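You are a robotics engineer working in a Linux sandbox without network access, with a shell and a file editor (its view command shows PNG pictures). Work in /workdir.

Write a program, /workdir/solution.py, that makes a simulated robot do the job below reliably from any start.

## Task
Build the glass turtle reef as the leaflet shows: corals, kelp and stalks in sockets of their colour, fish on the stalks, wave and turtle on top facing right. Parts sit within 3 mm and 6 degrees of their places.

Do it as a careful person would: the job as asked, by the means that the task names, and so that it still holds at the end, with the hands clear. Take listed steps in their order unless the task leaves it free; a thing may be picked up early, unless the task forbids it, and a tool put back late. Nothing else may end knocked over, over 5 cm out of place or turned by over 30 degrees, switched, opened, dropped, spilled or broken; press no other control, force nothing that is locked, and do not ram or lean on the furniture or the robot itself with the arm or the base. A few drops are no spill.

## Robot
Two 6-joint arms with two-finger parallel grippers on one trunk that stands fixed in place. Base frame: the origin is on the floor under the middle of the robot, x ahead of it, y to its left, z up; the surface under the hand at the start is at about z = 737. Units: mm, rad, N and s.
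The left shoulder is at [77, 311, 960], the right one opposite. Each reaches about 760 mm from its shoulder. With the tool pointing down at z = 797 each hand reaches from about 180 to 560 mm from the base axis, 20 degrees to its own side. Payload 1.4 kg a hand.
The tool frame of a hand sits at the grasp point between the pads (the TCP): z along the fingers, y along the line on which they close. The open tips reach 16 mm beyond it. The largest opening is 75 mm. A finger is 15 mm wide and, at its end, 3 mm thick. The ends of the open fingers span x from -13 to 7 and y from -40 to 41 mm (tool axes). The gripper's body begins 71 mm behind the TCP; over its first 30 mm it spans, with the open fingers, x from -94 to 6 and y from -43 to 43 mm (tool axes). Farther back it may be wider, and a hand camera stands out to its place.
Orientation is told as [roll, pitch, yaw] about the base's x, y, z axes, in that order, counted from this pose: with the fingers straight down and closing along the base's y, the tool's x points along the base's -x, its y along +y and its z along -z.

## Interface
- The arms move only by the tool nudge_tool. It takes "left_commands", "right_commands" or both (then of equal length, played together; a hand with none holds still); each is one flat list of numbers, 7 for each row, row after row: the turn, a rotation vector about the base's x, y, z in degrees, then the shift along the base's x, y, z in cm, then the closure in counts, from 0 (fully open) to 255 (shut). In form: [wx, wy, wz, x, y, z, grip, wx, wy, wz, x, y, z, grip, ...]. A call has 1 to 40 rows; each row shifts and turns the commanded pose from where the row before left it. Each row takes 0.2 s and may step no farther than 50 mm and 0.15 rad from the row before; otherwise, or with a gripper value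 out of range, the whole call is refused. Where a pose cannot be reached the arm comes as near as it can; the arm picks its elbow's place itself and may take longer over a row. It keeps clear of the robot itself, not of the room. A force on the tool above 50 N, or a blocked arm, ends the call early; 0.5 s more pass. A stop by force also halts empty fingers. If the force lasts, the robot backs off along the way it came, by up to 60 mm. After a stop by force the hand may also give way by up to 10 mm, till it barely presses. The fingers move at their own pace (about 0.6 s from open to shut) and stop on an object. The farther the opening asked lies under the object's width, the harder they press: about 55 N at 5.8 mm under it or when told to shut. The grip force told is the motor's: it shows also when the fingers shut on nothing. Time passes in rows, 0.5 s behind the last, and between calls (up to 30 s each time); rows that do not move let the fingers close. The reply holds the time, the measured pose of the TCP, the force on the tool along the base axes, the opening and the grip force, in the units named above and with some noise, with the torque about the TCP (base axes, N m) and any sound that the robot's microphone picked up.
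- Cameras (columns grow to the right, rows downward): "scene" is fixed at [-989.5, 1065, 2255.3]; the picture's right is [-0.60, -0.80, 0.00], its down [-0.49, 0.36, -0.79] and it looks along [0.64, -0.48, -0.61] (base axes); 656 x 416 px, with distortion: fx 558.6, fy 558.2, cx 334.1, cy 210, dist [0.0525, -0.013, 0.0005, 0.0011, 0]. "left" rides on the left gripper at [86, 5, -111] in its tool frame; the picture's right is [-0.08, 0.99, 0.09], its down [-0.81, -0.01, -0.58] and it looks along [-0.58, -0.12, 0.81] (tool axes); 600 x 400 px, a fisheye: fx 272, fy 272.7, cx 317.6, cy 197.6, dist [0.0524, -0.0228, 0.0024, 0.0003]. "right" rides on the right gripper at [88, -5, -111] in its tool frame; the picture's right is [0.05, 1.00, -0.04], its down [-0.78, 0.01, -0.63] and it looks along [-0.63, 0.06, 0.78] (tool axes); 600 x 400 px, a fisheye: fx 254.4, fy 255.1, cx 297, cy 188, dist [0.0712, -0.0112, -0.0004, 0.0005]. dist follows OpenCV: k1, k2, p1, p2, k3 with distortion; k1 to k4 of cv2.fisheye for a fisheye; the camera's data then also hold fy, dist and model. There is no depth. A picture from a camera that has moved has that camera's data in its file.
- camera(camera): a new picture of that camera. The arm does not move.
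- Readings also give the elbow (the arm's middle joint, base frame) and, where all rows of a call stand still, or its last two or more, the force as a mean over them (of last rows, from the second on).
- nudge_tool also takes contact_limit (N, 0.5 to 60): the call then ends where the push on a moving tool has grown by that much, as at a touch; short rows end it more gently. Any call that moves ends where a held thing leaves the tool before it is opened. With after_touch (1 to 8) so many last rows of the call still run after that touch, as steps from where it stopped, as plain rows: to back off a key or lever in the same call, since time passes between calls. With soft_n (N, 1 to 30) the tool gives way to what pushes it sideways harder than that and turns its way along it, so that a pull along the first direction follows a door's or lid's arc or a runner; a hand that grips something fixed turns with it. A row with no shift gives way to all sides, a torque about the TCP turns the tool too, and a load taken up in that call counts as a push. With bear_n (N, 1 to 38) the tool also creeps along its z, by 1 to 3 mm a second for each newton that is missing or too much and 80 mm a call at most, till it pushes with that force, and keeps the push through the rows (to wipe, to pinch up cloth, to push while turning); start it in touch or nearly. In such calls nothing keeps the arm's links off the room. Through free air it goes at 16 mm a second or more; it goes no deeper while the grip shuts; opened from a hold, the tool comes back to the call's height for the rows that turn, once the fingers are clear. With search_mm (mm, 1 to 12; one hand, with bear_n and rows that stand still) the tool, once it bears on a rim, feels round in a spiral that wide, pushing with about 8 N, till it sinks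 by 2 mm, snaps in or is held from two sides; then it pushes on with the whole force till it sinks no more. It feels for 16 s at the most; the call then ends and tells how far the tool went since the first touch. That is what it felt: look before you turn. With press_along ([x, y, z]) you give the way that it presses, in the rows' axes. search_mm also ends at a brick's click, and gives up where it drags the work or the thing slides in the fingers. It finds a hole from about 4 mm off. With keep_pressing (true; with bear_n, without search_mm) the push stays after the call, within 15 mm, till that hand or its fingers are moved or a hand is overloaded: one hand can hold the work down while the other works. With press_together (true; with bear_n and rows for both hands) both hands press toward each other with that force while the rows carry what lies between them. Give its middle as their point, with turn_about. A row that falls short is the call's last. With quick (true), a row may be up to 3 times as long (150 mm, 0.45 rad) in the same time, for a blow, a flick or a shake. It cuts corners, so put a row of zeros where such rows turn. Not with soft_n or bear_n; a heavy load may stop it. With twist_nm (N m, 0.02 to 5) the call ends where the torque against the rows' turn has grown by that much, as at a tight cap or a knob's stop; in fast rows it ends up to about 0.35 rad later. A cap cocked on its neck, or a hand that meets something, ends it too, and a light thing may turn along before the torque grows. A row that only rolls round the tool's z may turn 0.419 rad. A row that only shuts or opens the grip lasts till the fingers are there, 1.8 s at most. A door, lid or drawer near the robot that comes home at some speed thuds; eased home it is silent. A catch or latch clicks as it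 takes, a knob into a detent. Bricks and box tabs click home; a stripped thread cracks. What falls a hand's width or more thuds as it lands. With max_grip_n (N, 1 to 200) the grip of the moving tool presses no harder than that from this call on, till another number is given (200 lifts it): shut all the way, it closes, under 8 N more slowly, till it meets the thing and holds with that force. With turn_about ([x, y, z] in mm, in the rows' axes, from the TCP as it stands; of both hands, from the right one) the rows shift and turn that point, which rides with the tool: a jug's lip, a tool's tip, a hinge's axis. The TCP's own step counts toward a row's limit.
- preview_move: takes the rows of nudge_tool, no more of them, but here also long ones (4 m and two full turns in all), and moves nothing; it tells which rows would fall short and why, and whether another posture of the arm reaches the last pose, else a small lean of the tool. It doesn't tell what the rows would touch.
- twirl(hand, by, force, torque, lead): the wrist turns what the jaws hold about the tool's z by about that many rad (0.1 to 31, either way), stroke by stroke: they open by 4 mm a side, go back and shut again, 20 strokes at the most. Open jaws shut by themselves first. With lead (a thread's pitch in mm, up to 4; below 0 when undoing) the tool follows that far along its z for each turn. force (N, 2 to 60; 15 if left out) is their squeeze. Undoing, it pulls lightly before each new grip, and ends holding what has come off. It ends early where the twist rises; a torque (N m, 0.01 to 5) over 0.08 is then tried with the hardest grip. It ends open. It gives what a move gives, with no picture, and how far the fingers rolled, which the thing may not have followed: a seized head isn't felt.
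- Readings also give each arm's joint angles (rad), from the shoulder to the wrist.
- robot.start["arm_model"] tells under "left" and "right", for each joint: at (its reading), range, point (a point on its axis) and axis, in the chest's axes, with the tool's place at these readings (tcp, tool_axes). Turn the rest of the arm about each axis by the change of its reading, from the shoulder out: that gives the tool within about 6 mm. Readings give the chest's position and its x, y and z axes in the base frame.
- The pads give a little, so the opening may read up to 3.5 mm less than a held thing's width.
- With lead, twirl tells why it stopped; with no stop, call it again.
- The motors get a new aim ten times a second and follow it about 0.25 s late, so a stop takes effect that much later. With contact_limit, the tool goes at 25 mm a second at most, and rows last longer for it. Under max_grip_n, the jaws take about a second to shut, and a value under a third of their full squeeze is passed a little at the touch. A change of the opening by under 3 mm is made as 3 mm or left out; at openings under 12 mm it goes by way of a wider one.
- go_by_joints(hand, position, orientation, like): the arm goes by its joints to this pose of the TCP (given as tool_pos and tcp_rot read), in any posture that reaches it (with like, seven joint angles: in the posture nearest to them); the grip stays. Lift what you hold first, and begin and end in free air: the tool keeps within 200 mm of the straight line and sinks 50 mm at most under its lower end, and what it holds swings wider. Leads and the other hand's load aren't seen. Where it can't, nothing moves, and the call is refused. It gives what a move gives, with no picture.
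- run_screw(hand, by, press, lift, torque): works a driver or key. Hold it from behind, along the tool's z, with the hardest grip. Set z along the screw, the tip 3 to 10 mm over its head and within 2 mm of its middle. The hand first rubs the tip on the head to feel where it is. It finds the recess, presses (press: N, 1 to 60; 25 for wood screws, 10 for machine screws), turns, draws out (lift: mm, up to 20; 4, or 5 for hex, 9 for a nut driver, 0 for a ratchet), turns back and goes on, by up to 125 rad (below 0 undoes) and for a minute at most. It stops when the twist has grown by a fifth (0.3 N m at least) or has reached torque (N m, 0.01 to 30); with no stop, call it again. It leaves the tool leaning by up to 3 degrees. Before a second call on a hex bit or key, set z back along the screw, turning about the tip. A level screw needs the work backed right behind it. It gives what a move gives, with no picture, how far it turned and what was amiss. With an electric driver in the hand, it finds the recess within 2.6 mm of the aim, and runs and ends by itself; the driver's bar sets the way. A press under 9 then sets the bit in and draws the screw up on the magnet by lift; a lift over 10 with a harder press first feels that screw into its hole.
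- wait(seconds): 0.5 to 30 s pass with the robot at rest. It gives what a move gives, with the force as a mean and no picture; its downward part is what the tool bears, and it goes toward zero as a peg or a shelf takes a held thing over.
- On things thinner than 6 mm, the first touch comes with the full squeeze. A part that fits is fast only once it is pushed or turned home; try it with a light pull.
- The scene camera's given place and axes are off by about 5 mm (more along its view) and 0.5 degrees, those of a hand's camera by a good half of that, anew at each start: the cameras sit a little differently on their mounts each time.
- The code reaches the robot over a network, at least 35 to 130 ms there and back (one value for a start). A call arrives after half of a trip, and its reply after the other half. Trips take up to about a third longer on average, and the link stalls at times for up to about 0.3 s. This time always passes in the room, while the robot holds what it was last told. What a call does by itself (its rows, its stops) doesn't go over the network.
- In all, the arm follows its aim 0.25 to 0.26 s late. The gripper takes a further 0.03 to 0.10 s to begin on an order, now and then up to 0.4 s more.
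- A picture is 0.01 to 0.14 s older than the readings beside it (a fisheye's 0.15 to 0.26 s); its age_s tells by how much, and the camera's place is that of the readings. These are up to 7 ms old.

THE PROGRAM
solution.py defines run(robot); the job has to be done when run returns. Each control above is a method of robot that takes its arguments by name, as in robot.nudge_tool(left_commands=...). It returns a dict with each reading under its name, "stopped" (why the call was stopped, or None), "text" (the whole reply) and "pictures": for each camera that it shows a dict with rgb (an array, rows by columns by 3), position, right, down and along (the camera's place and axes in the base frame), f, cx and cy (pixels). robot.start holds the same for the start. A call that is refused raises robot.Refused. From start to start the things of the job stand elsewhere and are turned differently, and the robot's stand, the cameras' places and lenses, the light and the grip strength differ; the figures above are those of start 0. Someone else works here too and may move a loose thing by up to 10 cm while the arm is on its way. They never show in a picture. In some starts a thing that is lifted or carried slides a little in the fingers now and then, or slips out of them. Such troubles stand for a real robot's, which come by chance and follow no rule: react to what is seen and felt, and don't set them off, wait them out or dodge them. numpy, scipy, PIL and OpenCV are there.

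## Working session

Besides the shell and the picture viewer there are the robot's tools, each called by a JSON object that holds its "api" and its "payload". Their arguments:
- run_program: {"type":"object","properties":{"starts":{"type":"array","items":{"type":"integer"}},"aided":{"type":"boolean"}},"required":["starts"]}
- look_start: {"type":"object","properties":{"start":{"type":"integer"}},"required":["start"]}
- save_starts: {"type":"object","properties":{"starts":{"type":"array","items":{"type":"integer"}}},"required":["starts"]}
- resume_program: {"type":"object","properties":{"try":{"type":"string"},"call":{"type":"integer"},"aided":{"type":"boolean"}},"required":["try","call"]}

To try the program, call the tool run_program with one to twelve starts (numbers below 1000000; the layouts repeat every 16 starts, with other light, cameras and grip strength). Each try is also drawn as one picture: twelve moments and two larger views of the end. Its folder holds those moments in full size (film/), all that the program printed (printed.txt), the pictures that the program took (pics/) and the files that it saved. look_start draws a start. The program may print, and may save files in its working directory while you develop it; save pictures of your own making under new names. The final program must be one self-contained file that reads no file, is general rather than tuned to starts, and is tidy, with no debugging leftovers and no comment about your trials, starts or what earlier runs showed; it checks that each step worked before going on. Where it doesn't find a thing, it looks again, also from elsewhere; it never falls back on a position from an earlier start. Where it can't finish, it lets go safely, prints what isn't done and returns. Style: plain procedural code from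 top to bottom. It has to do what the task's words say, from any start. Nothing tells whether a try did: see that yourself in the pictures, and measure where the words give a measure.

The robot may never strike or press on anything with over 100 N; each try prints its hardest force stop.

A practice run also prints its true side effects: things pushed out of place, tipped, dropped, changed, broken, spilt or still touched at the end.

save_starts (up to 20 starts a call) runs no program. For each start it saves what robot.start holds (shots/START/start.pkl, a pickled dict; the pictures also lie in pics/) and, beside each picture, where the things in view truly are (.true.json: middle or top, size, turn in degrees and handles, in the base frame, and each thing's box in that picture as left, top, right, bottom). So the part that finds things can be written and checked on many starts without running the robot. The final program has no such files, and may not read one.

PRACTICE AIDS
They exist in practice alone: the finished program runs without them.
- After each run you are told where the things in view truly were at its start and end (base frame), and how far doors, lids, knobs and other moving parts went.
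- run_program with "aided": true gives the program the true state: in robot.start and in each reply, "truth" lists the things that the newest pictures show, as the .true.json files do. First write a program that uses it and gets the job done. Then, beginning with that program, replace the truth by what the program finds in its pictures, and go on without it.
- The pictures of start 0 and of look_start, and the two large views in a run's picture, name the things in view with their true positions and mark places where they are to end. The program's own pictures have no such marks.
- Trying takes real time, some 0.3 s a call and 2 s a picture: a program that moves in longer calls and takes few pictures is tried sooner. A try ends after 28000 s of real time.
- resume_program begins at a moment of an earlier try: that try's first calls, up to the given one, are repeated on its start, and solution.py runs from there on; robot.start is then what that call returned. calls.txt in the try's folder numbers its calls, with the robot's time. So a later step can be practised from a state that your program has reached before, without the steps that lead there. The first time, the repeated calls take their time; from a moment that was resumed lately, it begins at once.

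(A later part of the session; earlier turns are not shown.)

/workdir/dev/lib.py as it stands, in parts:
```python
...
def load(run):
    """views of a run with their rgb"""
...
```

```bash
cd /workdir && for s in 160 161 162 163 164 165 166 167 168 169 171; do echo "== $s"; dev/ev runs/025_start$s | grep -E "TAKE fish|UPRIGHT|STEP 1[5-9]" -A1 | grep -E "TAKE fish|CONFIRM fish|STEP" | awk '{ if ($2=="TAKE") printf "%s T(%s w%s/%s l%s) ", $1,$4,$6,$8,$10; else if ($2=="CONFIRM") {printf "C%s %s %s %s %s %s ", $7,$8,$9,$10,$11,$12; print ""} else print $0 }' | head -30; done 2>&1 | cut -c1-200
```

```text
== 160
[595] T(right w14.6/14.8 l2) [637] T(left w14.8/14.8 l44) C[5.69 -1.04 -0.32 -0.48 -0.83 0.19] 
[681] T(left w14.8/14.8 l53) C[1. -0.05 -15.72 0.06 -3.15 -0.3] 
[719] T(left w33.8/34.2 l32) C[4.01 1.5 0.14 1.34 -4.04 0.18] 
[760] T(left w16.3/14.8 l56) C[2.41 -1.34 2.26 -4.64 -2.42 -5.08] 
[800] T(left w18.1/14.8 l48) C[1.27 -1.19 -16.74 -0.27 -3.11 -0.26] 
[835] T(left w32.9/34.2 l47) C[7.11 1.67 8.64 -0.13 -1.15 0.04] 
[886] T(left w14.8/14.8 l53) C[1.33 -0.83 1.25 -0.22 -0.68 -0.47] 
[921] STEP 15 True
[930] T(left w14.6/14.8 l2) C[-1.99 0.19 0.39 4.08 0.63 -0.09] 
[977] T(left w14.6/14.8 l15) C[0.41 3.68 -0.28 3.57 0.48 0.31] 
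[1014] T(left w14.6/14.8 l13) C[-0.82 1.18 -0.64 0.63 -0.14 -0.58] 
[1031] STEP 16 True
[1039] T(left w14.6/14.8 l45) C[-0.36 -0.95 -1.48 -0.48 0.13 0.08] 
[1094] STEP 17 True
[1162] STEP 18 True
[1199] STEP 19 True
== 161
[579] T(left w14.1/14.2 l14) C[1.05 -1. 1.91 -0.2 -0.34 -0.26] 
[611] STEP 15 True
[622] T(left w14.0/14.2 l1) C[0.3 9.08 -0.41 3.97 0.26 -0.15] 
[662] T(left w14.1/14.2 l6) C[1.13 -0.02 2.36 0.53 0.23 -0.14] 
[681] STEP 16 True
[693] T(left w14.1/14.2 l15) C[0.21 -0.69 -1.68 -0.5 -0.16 -0.18] 
[727] STEP 17 True
[793] STEP 18 True
[828] STEP 19 True
== 162
[620] T(right w14.4/14.4 l15) C[0.85 -0.49 0.79 -0.06 -0.29 -0.25] 
[657] STEP 15 True
[666] T(left w14.1/14.4 l2) C[-1. 1.09 -0.29 0.75 -0.08 -0.01] 
[699] STEP 16 True
[708] T(left w14.4/14.4 l30) C[-0.13 -6.61 -2.52 0.27 0.02 -0.54] 
[761] T(right w14.4/14.4 l6) C[0.66 -0.57 -1.28 -0.39 -0.11 -0.72] 
[782] STEP 17 True
[832] STEP 18 True
[876] STEP 19 True
== 163
[594] T(left w14.6/14.6 l30) C[2.38 -0.58 2.89 0.36 0.02 -0.26] 
[633] STEP 15 True
[640] T(left w14.4/14.6 l2) C[-1.04 1.69 -1.65 1.25 -0.13 -0.39] 
[672] STEP 16 True
[683] T(left w14.4/14.6 l30) C[-1.98 -0.36 -5.81 -1.21 0.17 -0.2] 
[720] STEP 17 True
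[788] STEP 18 True
[822] STEP 19 True
== 164
[602] T(left w14.2/14.4 l31) C[4.68 0.01 0.19 -0.64 -1.31 -0.15] 
[636] STEP 15 True
[649] T(left w32.9/33.2 l2) C[0.09 1.09 1.57 0.67 -0.09 -0.3] 
[683] STEP 16 True
[706] T(left w33.0/33.2 l14) [745] T(right w33.0/33.2 l34) C[-0.43 -5.03 -0.27 -2.22 -0.56 0.62] 
[788] T(left w14.2/14.4 l22) C[0.56 -6.81 -0.77 -1.18 0.97 0.08] 
[820] T(left w14.2/14.4 l24) C[0.41 -1.3 -2.06 -1.61 0.8 -0.29] 
[842] STEP 17 True
[929] STEP 18 True
[965] STEP 19 True
== 165
[634] T(right w14.4/14.4 l15) C[2.85 0.97 0.63 0.38 -1.7 -0.13] 
[666] STEP 15 True
[677] T(right w14.4/14.4 l15) C[1.76 2.67 -3.4 1.56 0.12 -0.36] 
[709] STEP 16 True
[717] T(right w33.3/33.2 l32) C[-1.21 -3.41 -1.85 -1.48 0.44 -0.68] 
[752] STEP 17 True
[916] STEP 18 True
[951] STEP 19 True
[1005] T(right w14.7/14.4 l12) C[-1.23 -0.21 0.93 4.33 -0.56 -1.51] 
[1039] T(right w14.4/14.4 l17) C[1.09 2.07 5.34 2.4 0.5 -0.45] 
[1070] T(right w14.4/14.4 l13) C[0.15 3.24 -4.67 3.47 0.43 0.14] 
[1100] T(right w14.4/14.4 l13) C[0.48 6.32 -3.13 5.8 0.99 0.12] 
[1133] T(right w14.7/14.4 l10) C[-0.78 7.65 15.53 5.66 -1.73 0.17] 
[1171] T(right w14.4/14.4 l8) C[1.76 2.72 -12.16 5.88 -0.31 0.06] 
[1205] T(right w14.4/14.4 l11) C[-1.41 1.66 1.28 5.31 -0.77 0.25] 
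[1242] T(right w14.7/14.4 l14) C[0.85 3.62 3.78 4.73 -2.23 0.46] 
[1278] T(right w14.4/14.4 l12) C[0.53 3.72 -1.54 6.29 -1.07 0.13] 
[1312] T(right w14.4/14.4 l15) C[-0.43 5.07 -3.03 5.52 -1.83 0.91] 
[1347] T(right w14.7/14.4 l11) C[-2.31 7.31 1.35 5.42 -1.46 0.54] 
[1381] T(right w14.4/14.4 l9) C[0.62 7.52 13.61 3.96 0.9 -0.59] 
[1416] T(right w14.4/14.4 l7) C[-0.98 0.59 0.72 0.7 -0.48 -0.69] 
[1433] STEP 16 True
[1444] T(right w14.4/14.4 l21) C[-0.86 -2.78 -1.43 -4.45 1.9 -0.38] 
[1468] T(right w14.4/14.4 l48) C[-0.32 -1.94 7.33 -4.71 1.76 0.22] 
[1500] T(right w14.4/14.4 l17) C[-0.65 -2.85 -1.03 -5.72 2.03 0.59] 
[1533] T(right w14.4/14.4 l18) C[0.94 -0.87 -0.48 -0.62 0.41 0.4] 
[1549] STEP 17 True
[1591] T(right w33.3/33.2 l10) C[0.05 -0.04 3.05 -0.16 -0.61 -0.07] 
[1608] STEP 15 True
== 166
[684] T(right w14.0/14.2 l1) C[6.61 -0.07 1.08 0.16 -4.28 0.09] 
[735] T(right w14.1/14.2 l24) C[3.98 -0.23 1.47 0.26 -0.92 0.42] 
[752] STEP 15 True
[763] T(right w14.1/14.2 l15) C[-0.93 1.39 -0.66 1.36 -1.06 -0.42] 
[797] STEP 16 True
[807] T(right w32.8/32.8 l2) C[-0.74 -0.38 1.16 -0.08 0.13 -0.6] 
[840] STEP 17 True
[920] STEP 18 True
[957] STEP 19 True
[1001] T(right w32.8/32.8 l9) C[1.16 -0.65 -1.01 0.09 -0.45 0.09] 
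[1018] STEP 15 True
== 167
[598] T(right w14.6/14.6 l16) C[0.31 0.55 -0.17 -0.54 -0.26 -0.49] 
[635] STEP 15 True
[646] T(right w14.5/14.6 l15) C[-1.65 2.79 -0.17 3.87 -0.45 -0.19] 
[694] T(left w14.5/14.6 l12) C[-0.52 0.85 0.34 -0.22 -0.3 0.53] 
[716] STEP 16 True
[725] T(right w33.7/33.8 l1) C[0.39 0.12 0.13 -0.58 0.1 -0.74] 
[756] STEP 17 True
[809] STEP 18 True
[840] STEP 19 True
== 168
[618] T(left w14.4/14.6 l1) [652] T(right w33.8/33.8 l46) C[0.61 -0.15 2.31 -0.83 -0.44 -0.34] 
[688] STEP 15 True
[698] T(right w14.8/14.6 l45) C[-1.38 5.23 4.55 0.22 -0.62 -0.28] 
[745] T(left w14.8/14.6 l55) C[0.03 2.7 -4.77 2.92 -0.55 0.05] 
[766] STEP 16 True
[775] T(right w33.5/33.8 l16) C[0.82 -2.18 -1.3 -2.44 1.43 -0.31] 
[823] T(right w14.4/14.6 l17) C[0.61 0.2 2.88 -0.54 0.46 -0.1] 
[847] STEP 17 True
[894] STEP 18 True
[934] STEP 19 True
[980] T(left w14.8/14.6 l55) C[0.5 3.22 -1.14 4.76 0.26 0.08] 
[1012] T(left w14.8/14.6 l27) C[-0.23 2.6 0.97 2.95 -0.3 -0.14] 
[1045] T(left w14.8/14.6 l28) C[0.05 1.74 -1.37 2.07 -0. -0.19] 
[1068] STEP 16 True
== 169
[595] T(left w14.3/14.4 l14) C[0.78 0.19 0.34 0.05 0.12 -0.18] 
[623] STEP 15 True
[632] T(left w14.3/14.4 l3) C[-0.68 2.59 -3.64 2.73 0.71 -0.59] 
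[674] STEP 16 True
[685] T(left w14.3/14.4 l15) C[1.27 -1.05 -0.7 -1.52 0.38 -0.24] 
[724] STEP 17 True
[851] STEP 18 True
[884] STEP 19 True
[929] T(left w14.3/14.4 l6) C[0.66 5.4 1.9 4.96 0.03 0.9] 
[964] T(left w14.3/14.4 l9) C[0.06 0.93 -3.36 4.89 -0.62 0.81] 
[999] T(left w14.3/14.4 l1) C[-0.04 1.36 0.76 4.42 0.1 0.61] 
[1032] T(left w14.3/14.4 l1) C[2.59 2.3 -1.36 4.12 -0.78 0.75] 
[1064] T(left w14.3/14.4 l3) C[0.49 4.09 -1.08 3.9 0.09 0.38] 
[1095] T(left w14.3/14.4 l3) C[1.22 2.43 7.63 4.24 -1.85 0.79] 
[1127] T(left w14.3/14.4 l4) C[-0.46 6.01 -3.32 3.93 0.85 0.35] 
[1159] T(left w14.3/14.4 l8) C[0.87 5.61 0.45 2.18 0.26 0.64] 
[1201] T(left w14.3/14.4 l10) C[-0.41 1.71 1.2 2.75 -0.6 -0.71] 
[1224] STEP 16 True
== 171
[615] T(right w14.3/14.5 l1) [644] T(left w14.5/14.5 l31) C[2.06 -2.08 0.18 0.54 0.01 -0.65] 
[671] STEP 15 True
[680] T(left w14.3/14.5 l2) C[-1.74 2.17 -0.51 1.2 0.37 -0.3] 
[714] STEP 16 True
[735] T(left w14.0/14.2 l7) [750] T(right w33.1/33.5 l64) [783] T(right w14.5/14.5 l2) C[-0.63 -1.58 2.01 -0.66 0.21 -0.76] 
[818] STEP 17 True
[928] STEP 18 True
[967] STEP 19 True
```

```bash
cd /workdir && cat src/i_grip.py
```

```text
# ---------------------------------------------------------------- choosing a grip
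# A handle is a place where a part can be pinched: its middle, the line on which the fingers close,
# its width, and what speaks against it. A grip is the tool's pose on a handle, in the part's frame.

HANDLES = dict(
    anemone=[((0, 0, 31), EY, 20.2, 0)], brain=[((0, 0, 27), EY, 22.2, 0)], staghorn=[((0, 0, 30), EY, 18.4, 0)],
    sponge=[((0, 0, 26), EY, 16.4, 0)], kelp=[((0, 0, 33), EY, 15, 0), ((0, 0, 48), EY, 15, 0.5)],
    stalk=[((0, 0, 32), EY, 7.2, 0), ((0, 0, 50), EY, 7.2, 0.3)],
    fish=[((0, 0, 14), EY, 14.5, 0), ((-2.3, 0, 16), EX, 33.5, 2.5), ((0, 0, 2), EY, 14.2, 3), ((0, 0, 1), EX, 14.2, 3)],
    wave=[((3.75, 0, 107), EX, 21.2, 0), ((3.75, 0, 110), EX, 21.2, 0.5), ((3.75, 0, 107), EY, 18.7, 0.2),
          ((3.75, 0, 110), EY, 18.7, 0.7), ((0, 0, 16), EX, 22.8, 1), ((0, 0, 13), EX, 22.8, 2.5),
          ((0, 0, 16), EY, 26, 3), ((0, 0, 14), EY, 26, 3.5), ((0, 0, 6), EX, 9, 1), ((0, 0, 6), EY, 15, 1),
          ((-13, 7, 60), EX, 20, 2), ((-13, -7, 60), EX, 20, 2), ((-9, 0, 81), EY, 47, 2.5), ((30, 0, 82), EZ, 31, 8),
          ((3.75, 0, 109), (0.75, 0.66, 0), 28, 4), ((3.75, 0, 109), (-0.75, 0.66, 0), 28, 4)],
    turtle=[((-2, 0, 22), EY, 35, 0), ((7, 0, 23), EX, 60, 2.5), ((0, 0, 3), EY, 7.2, 3), ((0, 0, 3), EX, 10.4, 3)])
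PAD = np.array([-1.2, 0.0, 7.5])
SPREAD = 10.0
TIGHTNESS = np.array([np.inf, 6, 3, 1.2, 0.4, 0])
DETOUR = 4.0
AIR_LEVEL = 165.0


def spun(thing, grips):
    """Each grip at all the turns that make no difference to the part."""
    spins = np.arange(24 if thing["kind"] in PEGS else 1)[:, None] * np.pi / 12
    return pose(turn(EZ * spins)) @ grips[:, None]


@lru_cache(32)
def free_grips(kind, scale):
    """The grips on a kind of part in which the open hand does not touch it: pose, width and cost."""
    rows, peg = [], kind in PEGS
    hulls = [ConvexHull(piece["hull"] * scale) for piece in SHAPES[kind]]
    for middle, across, width, cost in HANDLES[kind]:
        points, frame = hand_skin(width * scale + SPREAD - 4), turn(unit(np.cross(EY, across)) * np.arccos(across[1]))
        for flip in (0,) if peg else (0, np.pi):
            for lean in np.radians(np.arange(-90, 90.1, 7.5) if peg else np.arange(-180, 180, 15)):
                axes = frame @ tool_axes(flip, lean)
                hold = pose(axes, np.array(middle) * scale - axes @ PAD)
                cloud, gap = apply(hold, points), 2.0
                for hull in hulls:
                    near = cloud[((cloud > hull.min_bound - 2) & (cloud < hull.max_bound + 2)).all(1)]
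                    gap = (near @ hull.equations[:, :3].T + hull.equations[:, 3]).max(1).min(initial=gap)
                if gap > 0:
                    rows.append((hold, width * scale, cost + 0.6 * abs(np.sin(2 * lean)) + 0.5 * (2 - gap)))
    return rows


def grips_of(thing):
    """A part's grips, their widths and their costs. If it is held, the last is the grip that it is held by."""
    rows = free_grips(thing["kind"], round(size(), 2))
    if thing["hand"]:
        rows = rows + [(inverse(thing["seat"]), opening(thing["hand"]), 0)]
    return tuple(np.array(column) for column in zip(*rows))


def rate(thing, place, grips, widths, maps, loose=False):
    """For each hand and grip on the thing at this place, what speaks against it, and the tool's best pose."""
    tools = place @ spun(thing, grips)
    aloft = middle_of(thing, place)[2] > AIR_LEVEL
    costs, poses = np.full((2,) + tools.shape[:2], np.inf), np.array([tools, tools])
    for h, hand in enumerate(HANDS):
        q, room = motor_joints(hand, np.array([tools, shifted(tools, -BACK_OFF * tools[..., :3, 2]),
                                               shifted(tools, EZ * 30)]))
        q, room = q[0], room.min(0)
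        for width in np.unique(widths):
            some = (room > 0.01) & (widths == width)[:, None]
            if not some.any():
                continue
            cloud, rise = arm_skin(hand, q[some], hand_skin(width + SPREAD, CAMERA_SWEEP)), np.zeros(some.sum())
            if loose:
                most = np.clip(apply(tools[some], [PAD])[:, 0, 2] - cloud[..., 2].min(1) - 2, 0, 7)
                rise = np.clip((height_at(maps[0], cloud) + 0.8 - cloud[..., 2]).max(1), 0, most)
                cloud[..., 2] += rise[:, None]
            costs[h][some] = (TIGHTNESS[clearance(maps, cloud, 25 if aloft else 0.7)] + 0.2 * rise
                              + 100 * np.maximum(0.2 - room[some], 0) ** 2 + (not aloft) * 2 * tools[some, 2, 1] ** 2)
            poses[h][some, 2, 3] += rise
        for failed in (tool for who, tool in JOB["failures"] if who == hand):
            costs[h] += 2 * np.exp(-(((tools - failed) / (0.5, 0.5, 0.5, 20)) ** 2).sum((2, 3)))
    return costs.min(2), np.take_along_axis(poses, costs.argmin(2)[..., None, None, None], 2)[:, :, 0]


def sunk(thing, entry):
    return shifted(entry, -EZ * DEPTHS[thing["kind"]] * size())


def stands_for(thing):
    """The free holes and stands of the kit that take this part."""
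    if thing["kind"] in PEGS:
        entries = [(np.r_[hole, RACK_TOP], 0) for hole in RACK_HOLES]
    elif thing["kind"] == "fish":
        entries = [(stand + EZ * DEPTHS["fish"], yaw) for stand in FISH_STANDS for yaw in range(0, 360, 45)]
    else:
        entries = [(WAVE_STAND if thing["kind"] == "wave" else TURTLE_STAND, yaw) for yaw in (-90, 90)]
    heights = obstacles(thing)[-1]
    return [pose(turn(EZ * np.radians(yaw)), place * size()) for place, yaw in entries
            if height_at(heights, place * size()) < place[2] * size() + 1]


def patches_for(thing):
    """Poses in which a held thing, tilted as it is, touches a free patch of the mat."""
    heights, places = obstacles(thing)[-1], []
    for x, y, yaw in JOB["random"].uniform((MAT[0], MAT[2], -np.pi), (MAT[1], MAT[3], np.pi), (500, 3)):
        place = pose(turn(EZ * yaw) @ thing["pose"][:3, :3], (x, y, 0))
        corners = np.vstack(hulls_of(thing, place))
        if (abs(height_at(heights, corners)) < 1).all():
            places.append(shifted(place, -EZ * corners[:, 2].min()))
    return places


def air_poses(thing):
    """Poses in the air between the arms, in which a part may go from hand to hand."""
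    random = np.random.default_rng(0)
    middles = apply(board_from_base(), random.uniform((270, -90, 0), (420, 90, 0), (90, 3)))
    middles[:, 2] = AIR_LEVEL + random.uniform(5, 110, 90)
    axes = Rotation.random(90, random).as_matrix()
    return pose(axes, middles - axes @ middle_of(thing, np.eye(4)))


def pair_costs(grips, widths):
    """What speaks against two hands taking each two of the grips at once; inf if they would touch."""
    reaches = (apply(hold, hand_skin(width + SPREAD)) @ BALL.T for hold, width in zip(grips, widths))
    spans = np.array([(reach.min(0), reach.max(0)) for reach in reaches])
    gaps = np.array([(spans[:, 0] - high).max(1) for high in spans[:, 1]])
    crossed = (abs(grips[:, :3, 1] @ grips[:, :3, 1].T) < 0.3) & (np.maximum.outer(widths, widths) > 30)
    gaps = np.maximum(gaps, gaps.T) + 10 * crossed
    return np.where(gaps > 4, 8 / np.maximum(gaps, 4), np.inf)


def next_move(thing, entry):
    """The first move of the cheapest way to get a thing into its place, by way of stands or the other hand if need be.

    Gives its cost, the hand that takes the thing next and the tool's pose for that, or the place to bring it to.
    If there is no way, the move is the easiest one that picks the thing up.
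    """
    grips, widths, own = grips_of(thing)
    maps = obstacles(thing)
    if thing["hand"]:
        reached, tools = np.full((2, len(grips)), np.inf), None
        reached[HANDS.index(thing["hand"]), -1] = 0
    else:
        reached, tools = rate(thing, thing["pose"], grips, widths, maps, loose=True)
    reached = reached + own
    last, last_tools = rate(thing, sunk(thing, entry), grips, widths, maps)
    first = np.empty((2, len(grips)), object)
    for h, g in np.argwhere(np.isfinite(reached)):
        first[h, g] = (dict(place=last_tools[h, g] @ thing["seat"], final=True) if thing["hand"] else
                       dict(hand=HANDS[h], grip=inverse(thing["pose"]) @ tools[h, g], width=widths[g]))
    if (reached + last).min() > reached.min() + last.min() + DETOUR + 1:
        stops = [sunk(thing, stand) for stand in stands_for(thing)]
        stops += [] if thing["kind"] in PEGS else list(air_poses(thing))
        pairs = None if thing["kind"] in PEGS else pair_costs(grips, widths)
        rated = [rate(thing, stop, grips, widths, maps) for stop in stops]
        for _ in range(3):
            before, moves = reached.copy(), first.copy()
            for stop, (costs, poses) in zip(stops, rated):
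                aloft = middle_of(thing, stop)[2] > AIR_LEVEL
                arrivals = before + costs
                for h, g in np.argwhere(np.isfinite(arrivals) & (aloft | (arrivals == arrivals.min()))):
                    onward = arrivals[h, g] + DETOUR + costs + own
                    if aloft:
                        onward[h], onward[1 - h] = np.inf, onward[1 - h] + pairs[g]
                    for k, j in np.argwhere(onward < reached):
                        reached[k, j], first[k, j] = onward[k, j], moves[h, g]
                        if moves[h, g].get("final"):
                            first[k, j] = dict(place=poses[h, g] @ thing["seat"])
                            if aloft:
                                first[k, j].update(hand=HANDS[k], grip=grips[j], width=widths[j])
    total = reached + last
    return total.min(), first.flat[(total if np.isfinite(total.min()) else reached).argmin()]


def cost_from(thing, place, entry):
    """The cost of getting a thing into the entry if it rested in this place."""
    now = dict(thing)
    thing.update(pose=place, hand=None)
    cost = next_move(thing, entry)[0]
    thing.update(now)
    return cost
```

```bash
cd /workdir; cat runs/025_start165/printed.txt | tail -5; python3 -c "
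from PIL import Image
for s in (160,165): print(Image.open(f'runs/025_start{s}/film.png').size)"
```

```text
The reef is built.
(1280, 1000)
(1280, 1000)
```

View /workdir/runs/025_start165/film.png

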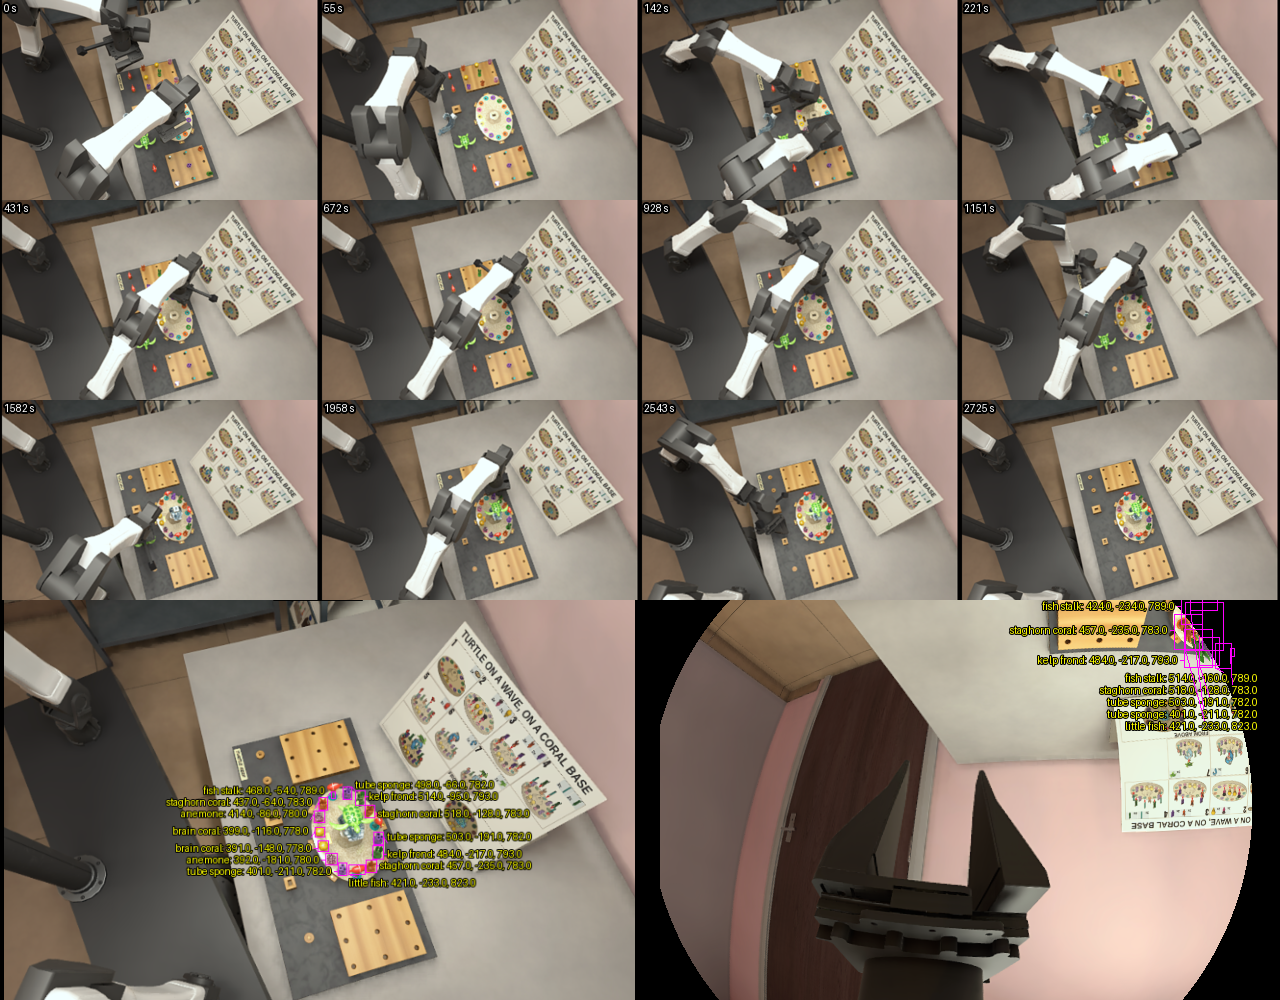

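```bash
cd /workdir; for s in 160 161 162 163 164 165 166 167 168 169 171; do echo "== $s"; dev/ev runs/025_start$s | grep -E "CONFIRM (fish|turtle|wave) [4-9]" | cut -c1-100; done
```

```text
== 160
[1222] CONFIRM turtle 6 share 0.75 [0.77 0.49 -0.76 -0.3 -0.48 0.09]
[1222] CONFIRM fish 6 share 0.87 [-1.19 -0.53 -0.92 -0.6 -0.57 0.07]
[1222] CONFIRM fish 6 share 0.77 [2.14 -1.07 1.3 0.74 -0.22 0.59]
[1222] CONFIRM fish 6 share 0.83 [0.12 0.82 0.05 0.12 0.19 0.41]
== 161
[851] CONFIRM turtle 6 share 0.74 [0.02 -0.57 -0.22 -0.18 0.09 -0.01]
[851] CONFIRM fish 6 share 0.82 [0.04 0.45 1.52 0.24 0.18 0.11]
[851] CONFIRM fish 6 share 0.86 [-1.55 -0.38 -0.75 0.59 -0.42 0.41]
[851] CONFIRM fish 6 share 0.87 [0.39 0.37 0.46 0.07 -0.09 -0.19]
== 162
[899] CONFIRM turtle 6 share 0.79 [-0.14 0.34 0.3 -1.03 0.18 0.05]
[899] CONFIRM fish 6 share 0.83 [0.21 -0.67 -1.06 0.49 -0.09 -0.18]
[899] CONFIRM fish 6 share 0.89 [0.91 -1.36 1.16 0.21 0.19 0.43]
[899] CONFIRM fish 6 share 0.90 [0.18 0.22 0.85 -0.02 0.02 0.34]
== 163
[845] CONFIRM turtle 6 share 0.70 [0.52 -0.33 -0.19 -0.57 -0.12 0.46]
[845] CONFIRM fish 6 share 0.81 [-0.06 0.86 -0.76 -0.29 -0.04 0.51]
[845] CONFIRM fish 6 share 0.89 [-1.31 -0.63 0.84 -0.33 -0.35 0.04]
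[845] CONFIRM fish 6 share 0.88 [1.44 -0.79 2.28 1.01 0.62 -0.2]
== 164
[988] CONFIRM turtle 6 share 0.79 [0.4 0.22 -0.6 -0.89 0.33 0.36]
[988] CONFIRM fish 6 share 0.87 [-1.51 0.2 -0.83 1.27 0.02 -0.05]
[988] CONFIRM fish 6 share 0.87 [-2.05 -0.05 -0.35 0.61 0.18 0.36]
[988] CONFIRM fish 6 share 0.85 [0.53 -0.76 -0.53 0.43 -0.23 0.13]
== 165
[974] CONFIRM turtle 6 share 0.59 [0.44 -0.16 0.67 -0.04 1.08 0.35]
[974] CONFIRM fish 6 share 0.80 [1.42 -2.02 -0.23 -3.09 1.06 -0.15]
[985] CONFIRM fish 6 share 0.82 [-2.46 1.25 0.5 3.03 0.69 0.62]
[994] CONFIRM fish 6 share 0.84 [0.2 -0.58 0.71 0.17 -0.82 0.09]
[1571] CONFIRM turtle 6 share 0.61 [0.85 0.06 -0.02 0.18 -0.78 0.33]
[1571] CONFIRM fish 6 share 0.81 [-0.44 -2.5 1.53 -0.64 0.17 -0.17]
[1571] CONFIRM fish 6 share 0.84 [-0.23 -0.45 -5.93 1.38 0.82 1.03]
[1571] CONFIRM fish 6 share 0.84 [7.1 -0.28 -2.06 -0.37 -1.92 0.26]
[1631] CONFIRM turtle 6 share 0.53 [-0.74 0.17 -0.09 -0.23 0.4 -0.38]
[1631] CONFIRM fish 6 share 0.80 [1.11 -0.82 -2.47 -0.42 -0.73 0.28]
[1631] CONFIRM fish 6 share 0.82 [0.23 -0.54 -0.19 0.01 0.23 0.25]
[1631] CONFIRM fish 6 share 0.85 [2.18 -0.43 0.42 0.92 -2.46 0.61]
== 166
[980] CONFIRM turtle 6 share 0.75 [-0.1 1.34 0.45 -1.1 1.1 -0.37]
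[980] CONFIRM fish 6 share 0.83 [0.29 0.14 -0.3 -0.31 0.36 0.64]
[980] CONFIRM fish 6 share 0.90 [0.69 -0.36 -0.23 0.19 0.25 -0.08]
[980] CONFIRM fish 6 share 0.87 [2.82 0.24 0.1 0.07 -0.12 0.21]
[1042] CONFIRM turtle 6 share 0.76 [0.58 -0.09 -0.68 0.17 -0.58 0.1]
[1042] CONFIRM fish 6 share 0.84 [0.01 -0.09 -0.2 0.03 -0.02 0.01]
[1042] CONFIRM fish 6 share 0.88 [1.13 -0.71 0.26 0.11 0.03 0.34]
[1042] CONFIRM fish 6 share 0.85 [0.12 0.53 0.41 0.27 0.14 -0.02]
== 167
[867] CONFIRM turtle 6 share 0.78 [0.12 -0.11 -0.06 -0.47 0.45 0.5]
[867] CONFIRM fish 6 share 0.85 [-0.02 -1.24 -0.52 0.47 0.1 0.39]
[867] CONFIRM fish 6 share 0.87 [0.68 -0.82 -0.79 0.22 0.04 0.29]
[867] CONFIRM fish 6 share 0.89 [0.06 -1.42 1.55 0.39 -0.13 0.33]
== 168
[957] CONFIRM turtle 6 share 0.69 [-1.18 -0.33 -0.91 0.32 -0.62 0.08]
[957] CONFIRM fish 6 share 0.88 [-0.14 -0.96 1.39 0.72 -0.6 0.42]
[957] CONFIRM fish 6 share 0.80 [-0.79 3.15 0.81 1.91 0.06 0.32]
[968] CONFIRM fish 6 share 0.91 [0.06 -1.38 -0.75 0.86 0.05 -0.14]
[1090] CONFIRM turtle 6 share 0.70 [-0.15 0.17 0.34 0.24 0.09 -0.25]
[1090] CONFIRM fish 6 share 0.88 [0.21 -1.62 0.42 0.27 0.33 -0.01]
[1090] CONFIRM fish 6 share 0.83 [-0.42 1. 1.89 -0.13 0.07 -0.12]
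[1090] CONFIRM fish 6 share 0.88 [-0.94 0.11 1.1 -0.35 -0.25 0.04]
== 169
[908] CONFIRM turtle 6 share 0.81 [0.13 0.18 -0.29 -0.05 0.1 0.13]
[908] CONFIRM fish 6 share 0.87 [-1.59 2.64 1.37 2.7 -0.02 -0.01]
[917] CONFIRM fish 6 share 0.87 [0.93 -0.07 -0.94 0.6 -0.5 0.17]
[917] CONFIRM fish 6 share 0.81 [1.54 0.73 0.1 0.99 0.09 -0.14]
[1246] CONFIRM turtle 6 share 0.79 [0.26 -0.08 0.07 0.12 -0.09 -0.33]
[1246] CONFIRM fish 6 share 0.83 [0.59 0.27 0.43 -0.52 0.49 0.15]
[1246] CONFIRM fish 6 share 0.79 [-0.15 -0.73 0.68 -0.37 0.11 -0.12]
[1246] CONFIRM fish 6 share 0.80 [-1.45 0.37 1.47 -0.17 -0.04 -0.09]
== 171
[990] CONFIRM turtle 6 share 0.78 [0.29 -0.52 -0.06 -0.12 0.09 0.06]
[990] CONFIRM fish 6 share 0.82 [0.29 -1.23 -1.82 -0.13 -0.43 0.01]
[990] CONFIRM fish 6 share 0.86 [0.44 1.58 -0.81 -0.12 -0.66 0.02]
[990] CONFIRM fish 6 share 0.75 [0.6 -0.96 1.09 0.38 0.04 0.65]
```

```bash
cd /workdir && cat src/f_move.py; grep -n "^def confirm" -A32 src/e_find.py; cat dev/x_wave.py; cat dev/x_lim.py
```

```text
# ---------------------------------------------------------------- moving


def counts(gap):
    return float(np.clip(round(255 - gap * 3.375), 0, 255))


def follow_load(hand):
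    """Keeps the pose of what a hand holds up to date, and notices when it has slipped out."""
    thing = ARM[hand]["held"]
    if thing and opening(hand) < min(3.5, 0.5 * thing["width"]):
        note("DROPPED", thing["kind"], thing["pose"][:3, 3])  # DEV
        ARM[hand]["held"] = None
        lose(thing)
    elif thing:
        thing["pose"] = tool_now(hand) @ thing["seat"]


def rows_for(hand, path):
    rows = []
    for last, aim in zip([ARM[hand]["command"], *path], path):
        step = difference(aim, last)
        rows += [*np.degrees(step[:3]).round(4), *(step[3:] / 10).round(4), ARM[hand]["grip"]]
    return {hand + "_commands": [float(value) for value in rows]}


def in_reach(hand, path):
    """Asks the robot whether the arm can go through these poses without meeting itself or a joint's end."""
    thinned = path[::-(len(path) // 40 + 1)][::-1]
    text = JOB["robot"].preview_move(**rows_for(hand, thinned))["text"]
    "fall short" in text and note("PREVIEW", text)  # DEV
    return "fall short" not in text


def play(hand, path, rest=1, **options):
    """Runs through poses of the motors, one a row; True if the hand was not stopped on the way."""
    arm = ARM[hand]
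    path = list(path) or [arm["command"]]
    path += [path[-1]] * rest
    for first in range(0, len(path), 40):
        part, q = path[first:first + 40], arm_joints(hand, read_pose(hand))[0]
        JOB["reading"] = JOB["robot"].nudge_tool(**rows_for(hand, part), **options)
        arm["command"] = part[-1]
        arm["slack"] = np.clip(arm["slack"] + q - arm_joints(hand, read_pose(hand))[0], -PLAY, PLAY)
        lag = difference(arm["command"], read_pose(hand))
        note(" move", hand, len(part), "at", tool_now(hand)[:3, 3], "lag", lag[3:], "%.1f" % np.degrees(np.linalg.norm(lag[:3])), "F", JOB["reading"][hand + "_wrist_force"], "gap", opening(hand), JOB["reading"][hand + "_grasp_force"], JOB["reading"]["stopped"] or "", extra_text(JOB["reading"]))  # DEV
        for each in HANDS:
            follow_load(each)
        if JOB["reading"]["stopped"] or "out of reach" in JOB["reading"]["text"] or np.linalg.norm(lag[3:]) > 25:
            arm["command"] = read_pose(hand)
            return False
    return True


def motor_pose(hand, tool):
    """The pose to command so that the tool truly gets to this pose on the board."""
    q = motor_joints(hand, nudged(tool, -local_error(hand, tool)))[0]
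    link = arm_joints(hand, read_pose(hand))[0] + ARM[hand]["slack"]
    return arm_chain(hand, q - np.clip(ARM[hand]["slack"] + 3 * (link - q), -PLAY, PLAY))[-1]


def line(a, b, stride, twist=0.1):
    """Poses from a (left out) to b, at most stride mm and twist rad apart."""
    way = difference(b, a)
    count = int(max(1, np.ceil(np.linalg.norm(way[3:]) / stride), np.ceil(np.linalg.norm(way[:3]) / twist)))
    return [nudged(a, way * k / count) for k in range(1, count + 1)]


def glide(hand, tool, stride=10.0, rest=1, **options):
    """A straight move to a pose on the board."""
    return play(hand, line(ARM[hand]["command"], motor_pose(hand, tool), stride), rest, **options)


def settle(hand, tool, spot, within):
    """Leads the command on past the joints' friction, till the spot that rides with the tool is where it should be."""
    rider = apply(inverse(tool), spot)
    for k in range(5):
        miss = spot - apply(tool_now(hand), rider)
        step = board_from_base(hand)[:3, :3].T @ np.clip(0.8 * miss, -2.5, 2.5)
        if np.linalg.norm(miss * (1, 1, 0.7)) < within or k == 4 or not play(hand, [shifted(ARM[hand]["command"], step)]):
            return np.linalg.norm(miss)


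def grip(hand, gap, **options):
    ARM[hand]["grip"] = counts(gap)
    return play(hand, [], 2, **options)
284:def confirm(thing, views):
285-    """Checks that a thing is still where it is believed to be, and corrects its pose.
286-
287-    Gives the share of it that fits, or 0 if it is not there; it is then lost, unless a hand holds it.
288-    """
289-    before, loose = thing["pose"], [0.03, 0.03, 0.1, 1.5, 1.5, 1]
290-    if in_hole(thing):
291-        loose = [0.012, 0.012, 0.02, 0.3, 0.3, 0.5] if thing["kind"] == "wave" else [0.03, 0.03, 0.1, 0.3, 0.3, 1]
292-    for last in (False, True):
293-        if thing["kind"] in PEGS and in_hole(thing) and thing["kind"] != "stalk":
294-            place, share = before, 0.5 + presence(thing, views, before[None])[0] / 2
295-        else:
296-            place, _, share = fit_thing(thing, before, views, np.diag(loose) ** 2)
297-        note("CONFIRM", thing["kind"], len(views), "share %.2f" % share, difference(place, before) * [57, 57, 57, 1, 1, 1])  # DEV
298-        if share > LEAST_SHARE[thing["kind"]]:
299-            thing["pose"] = place
300-            if thing["hand"]:
301-                thing["seat"] = inverse(tool_now(thing["hand"])) @ place
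302-            return share
303-        if not last:
304-            views = views + look_at(other_hand(views[0]["hand"]), middle_of(thing), 150, views, thing, 0.6)
305-    if not thing["hand"]:
306-        lose(thing)
307-    return 0
308-
309-
310-def lose(thing):
311-    if thing["pose"] is not None:
312-        thing.update(spot=middle_of(thing), pose=None, hand=None, goal=None)
313-
314-
315-def lay_on(core, blob, axes):
316-    """From each of many turns, the nearest pose in which a part's core and a cloud of points cover each other."""
_LIMIT=1300
def run(robot):
    begin(robot)
    views = look_round(find_board())
    learn_colours(views)
    find_things(views)
    JOB["things"] += [dict(kind=STEPS[k][0], pose=sunk(dict(kind=STEPS[k][0]), entry_of(k)), hand=None, spot=None, goal=k, vague=False, misses=0) for k in range(18)]
    build_in(18) and build_in(19)
    for hand in HANDS:
        park(hand)
_LIMIT=6000
```

```bash
cd /workdir && f=$(ls shots/*/pics/*scene*.true.json | head -1); python3 -c "
import json,sys
d=json.load(open('$f'))
print(type(d)); 
L=d if isinstance(d,list) else d.get('things',d)
for t in L:
    if 'fish' in json.dumps(t): print(t)
"; cat dev/harness.py 2>/dev/null | head -120; ls dev
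```

```text
<class 'dict'>
{'name': 'fish stalk', 'centre': [575.0, -186.0, 785.0], 'size': [8.0, 8.0, 63.0], 'yaw': -113.0, 'tilt': 0, 'foot_top_z': [754.0, 817.0]}
{'name': 'fish stalk', 'centre': [536.0, -64.0, 782.0], 'size': [8.0, 8.0, 63.0], 'yaw': 141.0, 'tilt': 0, 'foot_top_z': [751.0, 814.0]}
{'name': 'fish stalk', 'centre': [478.0, -77.0, 782.0], 'size': [8.0, 8.0, 63.0], 'yaw': -108.0, 'tilt': 0, 'foot_top_z': [751.0, 814.0], 'box': [335, 216, 337, 228]}
{'name': 'little fish', 'centre': [322.0, 296.0, 771.0], 'size': [35.0, 15.0, 26.0], 'yaw': -77.0, 'tilt': 0, 'foot_top_z': [758.0, 784.0], 'box': [279, 278, 285, 285]}


# ---- development harness (never in the final file)
import pickle as _pickle, time as _time, traceback as _tb, os as _os
np.set_printoptions(precision=2, suppress=True, linewidth=250, legacy="1.25")
_REC = dict(calls=[], views=[], t0=_time.time(), base=0)
def note(*a):
    print("[%d]" % (len(_REC["calls"]) + _REC["base"]), *a, file=_REC.get("out"))
def keep_view(v):
    _REC["views"].append(dict({k: x for k, x in v.items() if not (isinstance(x, np.ndarray) and x.size > 1000) and k != "masks"}, n=len(_REC["calls"]), call=len(_REC["calls"]) + _REC["base"], seat=camera_seat(v["hand"]), board=board_from_base(), things=[dict(t) for t in JOB["things"]]))
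def checkpoint():
    if "out" not in _REC: return
    _os.makedirs("ck", exist_ok=True)
    _pickle.dump(({k: v for k, v in JOB.items() if k not in ("robot", "reading")}, {h: {k: v for k, v in a.items() if k not in ("lens", "rays")} for h, a in ARM.items()}, {k: v for k, v in JOB["reading"].items() if k != "pictures"}), open("ck/%d.pkl" % (len(_REC["calls"]) + _REC["base"]), "wb"))
def resume(robot, run, call):
    class S: start = _pickle.load(open("/workdir/runs/%s/rec.pkl" % run, "rb"))["start"]
    begin(S); job, arm, reading = _pickle.load(open("/workdir/runs/%s/ck/%d.pkl" % (run, call), "rb"))
    JOB.update(job, robot=robot, reading=reading); _REC.update(base=call, start=S.start, parent=_pickle.load(open("/workdir/runs/%s/rec.pkl" % run, "rb")).get("parent") or run)
    for h in HANDS: ARM[h].update(arm[h])
def extra_text(r):
    skip = ("left_", "right_", "chest", "time_s", "stopped", "text", "truth", "pictures", "left joints allow", "right joints allow", "stops so far")
    return {k: v for k, v in r.items() if not k.startswith(skip)} or ""
class _Rec:
    def __init__(s, robot): s.r = robot; s.start = robot.start; s.Refused = robot.Refused
    def __getattr__(s, name):
        def call(**kw):
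            if _time.time() - _REC["t0"] > globals().get("_LIMIT", 1e9): raise TimeoutError()
            t = _time.time()
            try: r = getattr(s.r, name)(**kw)
            except s.Refused as e:
                _REC["calls"].append((name, kw, str(e))); note("REFUSED", e); raise
            c = dict(r, real=_time.time() - t); c["pictures"] = {k: {a: b for a, b in p.items() if a != "rgb"} for k, p in r["pictures"].items()}
            _REC["calls"].append((name, kw, c))
            return r
        return call
_run = run
def run(robot):
    _REC["out"] = open("notes.txt", "w", buffering=1)
    try: _run(_Rec(robot))
    except TimeoutError: note("CUT by my own time limit")
    except Exception:
        note(_tb.format_exc()); raise
    finally:
        note("real %.0f s cpu %.0f s" % (_time.time() - _REC["t0"], _time.process_time()))
        _pickle.dump(dict(start=_REC.get("start", robot.start), parent=_REC.get("parent"), calls=_REC["calls"], views=_REC["views"], fit=JOB.get("fit"), things=JOB.get("things")), open("rec.pkl", "wb"))
ba0.py
base0.py
base1.py
boards.json
build.py
cal1.py
ed.py
ev
evr
fing.py
fing2.py
fit0.py
h_set.py
harness.py
kin0.py
kinfit.py
lib.py
model.json
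mont.py
ortho.py
sf_fish.py
sf_turtle.py
sf_wave.py
shapefit.py
show.py
st
surveys
t1.py
t2.py
t3.py
t4.py
t_body.py
t_cls.py
t_cls2.py
t_col.py
t_ev.py
t_find.py
t_fish.py
t_fric.py
t_held.py
t_hue.py
t_hue2.py
t_ik.py
t_l4.py
t_plan.py
t_srch.py
t_view.py
t_wave.py
t_wfit.py
takes
w_feat.py
w_set.py
w_shape.py
x_dith.py
x_feel.py
x_fish.py
x_fold.py
x_lim.py
x_scan.py
x_some.py
x_survey.py
x_wave.py
```

```bash
cd /workdir && cat dev/x_fish.py; cat dev/build.py; grep -n "^def look(" -A28 src/d_see.py; grep -n "^def in_hole" -A12 src/e_find.py; grep -n "^def look_at" -A32 src/g_plan.py; ls runs | head -100 | tr '\n' ' '
```

```text
ROCK=(0.09,0); RISE=1.0; _LIMIT=1300
def run(robot):
    global ROCK,RISE
    resume(robot,'017_start35',430); JOB['hues']['red']=(2,.58,12,.72)
    for step in (15,16,17):
        entry=entry_of(step); ROCK=(0.09,0); RISE=1.0
        spare=[t for t in JOB['things'] if t['kind']=='fish' and t['goal'] is None]
        cost,move,t=min((next_move(t,entry)+(t,) for t in spare),key=lambda p:p[0]); place=sunk(t,entry)
        for _ in range(8):
            cost,move=next_move(t,entry); note('PLAN',step,'fish',cost,list(move or [])); checkpoint()
            if 'place' not in move: take(move["hand"],t,move["grip"],move["width"]) and lift(move['hand'],t)
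            elif 'hand' in move: pass_over(t,move)
            elif put(t['hand'],t,move['place']) and move.get('final'): break
        for k,v in enumerate((((0,),1.0),((0.09,0),0.0),((0.13,0.01),1.0),None)):
            note('EXP',step,ROCK,RISE,difference(inverse(place)@t['pose'],np.eye(4))*[57,57,57,1,1,1])
            if not v: break
            ROCK,RISE=v; cost,move=next_move(t,entry); h=move['hand']
            if take(h,t,move["grip"],move["width"]):
                vs=measure_held(h,t,middle_of(t)); stand_upright(h,t,place,[x['hand'] for x in vs])
        t['goal']=step
import sys,glob,os
os.chdir('/workdir')
def source(final=False,extra=()):
    s=''.join(open(f).read() for f in sorted(glob.glob('src/*.py')))
    if final: return ''.join(l for l in s.splitlines(True) if not l.rstrip().endswith('# DEV'))
    return s+''.join('\n\n'+open(f).read() for f in extra)+open('dev/harness.py').read()
if __name__=='__main__':
    final=sys.argv[1:2]==['final']
    s=source(final,[] if final else sys.argv[1:]); compile(s,'solution.py','exec'); open('solution.py','w').write(s); print(len(s.splitlines()),'lines')
135:def look(hand, touching=False):
136-    """Takes a picture and works out from the board in it where the camera, and so the tool, truly is."""
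137-    view = dict(JOB["robot"].camera(camera=hand)["pictures"][hand], hand=hand, gap=opening(hand), size=size())
138-    view["image"] = view["rgb"].astype(np.float32)
139-    view["sight"] = open_sight(hand, view)
140-    q = arm_joints(hand, camera_pose(view) @ inverse(ARM[hand]["seat"]))[0] + ARM[hand]["slack"]
141-    foretold = true_pose(hand, q)
142-    guess = foretold @ camera_seat(hand)
143-    sighting = dict(hand=hand, q=q, camera=guess, size=size())
144-    slopes, loose = sighting_slopes(sighting), wobble(hand, q)
145-    doubt = slopes @ JOB["doubt"] @ slopes.T + loose * (9 if touching else 2)
146-    view.update(camera=guess, other=dict(tool=tool_now(other_hand(hand)), gap=opening(other_hand(hand))))
147-    view["sight"] *= past_platform(view)
148-    free = free_sight(view)
149-    unsure = np.trace(doubt[:3, :3]) > 0.02 ** 2 or np.trace(doubt[3:, 3:]) > 6 ** 2
150-    for searching in (True,) if unsure else (False, True):
151-        wide = doubt if unsure or not searching else 16 * doubt
152-        first = search_camera(view, guess, wide, free) if searching else guess
153-        camera, firmness, fitting, expected = fit_camera(view, first, guess, wide, free,
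154-                                                         (12, 8, 5, 3, 2) if searching else (6, 3, 2))
155-        view["located"] = fitting > max(0.35 * expected, 100 if unsure else 25)
156-        if view["located"] or expected < 60:
157-            break
158-    view["camera"] = camera if view["located"] else nudged(foretold, local_error(hand, foretold)) @ camera_seat(hand)
159-    view["tool"] = view["camera"] @ inverse(camera_seat(hand))
160-    note("look", hand, "%d/%d" % (fitting, expected), "S" * searching, difference(view["tool"], foretold) * [57, 57, 57, 1, 1, 1], "" if view["located"] else "NOT LOCATED")  # DEV
161-    if view["located"]:
162-        if not touching:
163-            noise = np.linalg.inv(firmness + 0.01 * np.linalg.inv(doubt))
279:def in_hole(thing):
280-    foot = thing["pose"][:3, 3]
281-    return thing["pose"][2, 2] > 0.95 and foot[2] < height_at(fixed_heights(), foot) - 6
282-
283-
284-def confirm(thing, views):
285-    """Checks that a thing is still where it is believed to be, and corrects its pose.
286-
287-    Gives the share of it that fits, or 0 if it is not there; it is then lost, unless a hand holds it.
288-    """
289-    before, loose = thing["pose"], [0.03, 0.03, 0.1, 1.5, 1.5, 1]
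290-    if in_hole(thing):
291-        loose = [0.012, 0.012, 0.02, 0.3, 0.3, 0.5] if thing["kind"] == "wave" else [0.03, 0.03, 0.1, 0.3, 0.3, 1]
220:def look_at(hand, spot, distance, earlier=(), thing=None, slope=0.9):
221-    """A list with a picture of a spot by this hand, or an empty one if it can't get a view of it."""
222-    if ARM[hand]["held"]:
223-        return []
224-    barred = []
225-    for goal in islice(viewpoints(hand, np.asarray(spot, float), distance, earlier, thing, slope), 40):
226-        if len(barred) < 8 and all(abs(goal - other)[:5].max() > 0.4 for other in barred):
227-            if travel(hand, goal, may_park=False):
228-                return [look(hand)]
229-            barred.append(goal)
230-    return []
231-
232-
233-def nearer_hand(spot):
234-    return HANDS[int(apply(inverse(board_from_base()), spot)[1] < 0)]
235-
236-
237-def rack_poses(kind):
238-    return pose(None, (RACK_ENTRIES - EZ * DEPTHS[kind]) * size())
002_start0 004_start1 005_start1 006_start1 006_start10 006_start7 007_start1 009_start16 009_start17 009_start18 010_start19 010_start20 010_start21 010_start22 010_start23 010_start24 010_start25 010_start26 010_start27 010_start28 010_start29 010_start30 011_start27 011_start29 011_start39 012_start29 013_start29 014_start22 014_start25 015_start17 015_start25 016_start18 016_start19 017_start33 017_start34 017_start35 017_start38 018_start35 019_start35 020_start48 020_start49 020_start50 020_start52 020_start54 020_start55 020_start59 020_start61 021_start65 021_start66 021_start67 021_start68 021_start70 021_start71 021_start72 021_start74 021_start75 021_start76 021_start77 021_start78 022_start109 022_start80 022_start84 022_start85 022_start87 022_start89 022_start93 022_start95 023_start100 023_start102 023_start125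 023_start141 023_start157 024_start109 024_start125 024_start141 025_start160 025_start161 025_start162 025_start163 025_start164 025_start165 025_start166 025_start167 025_start168 025_start169 025_start170 025_start171 
```

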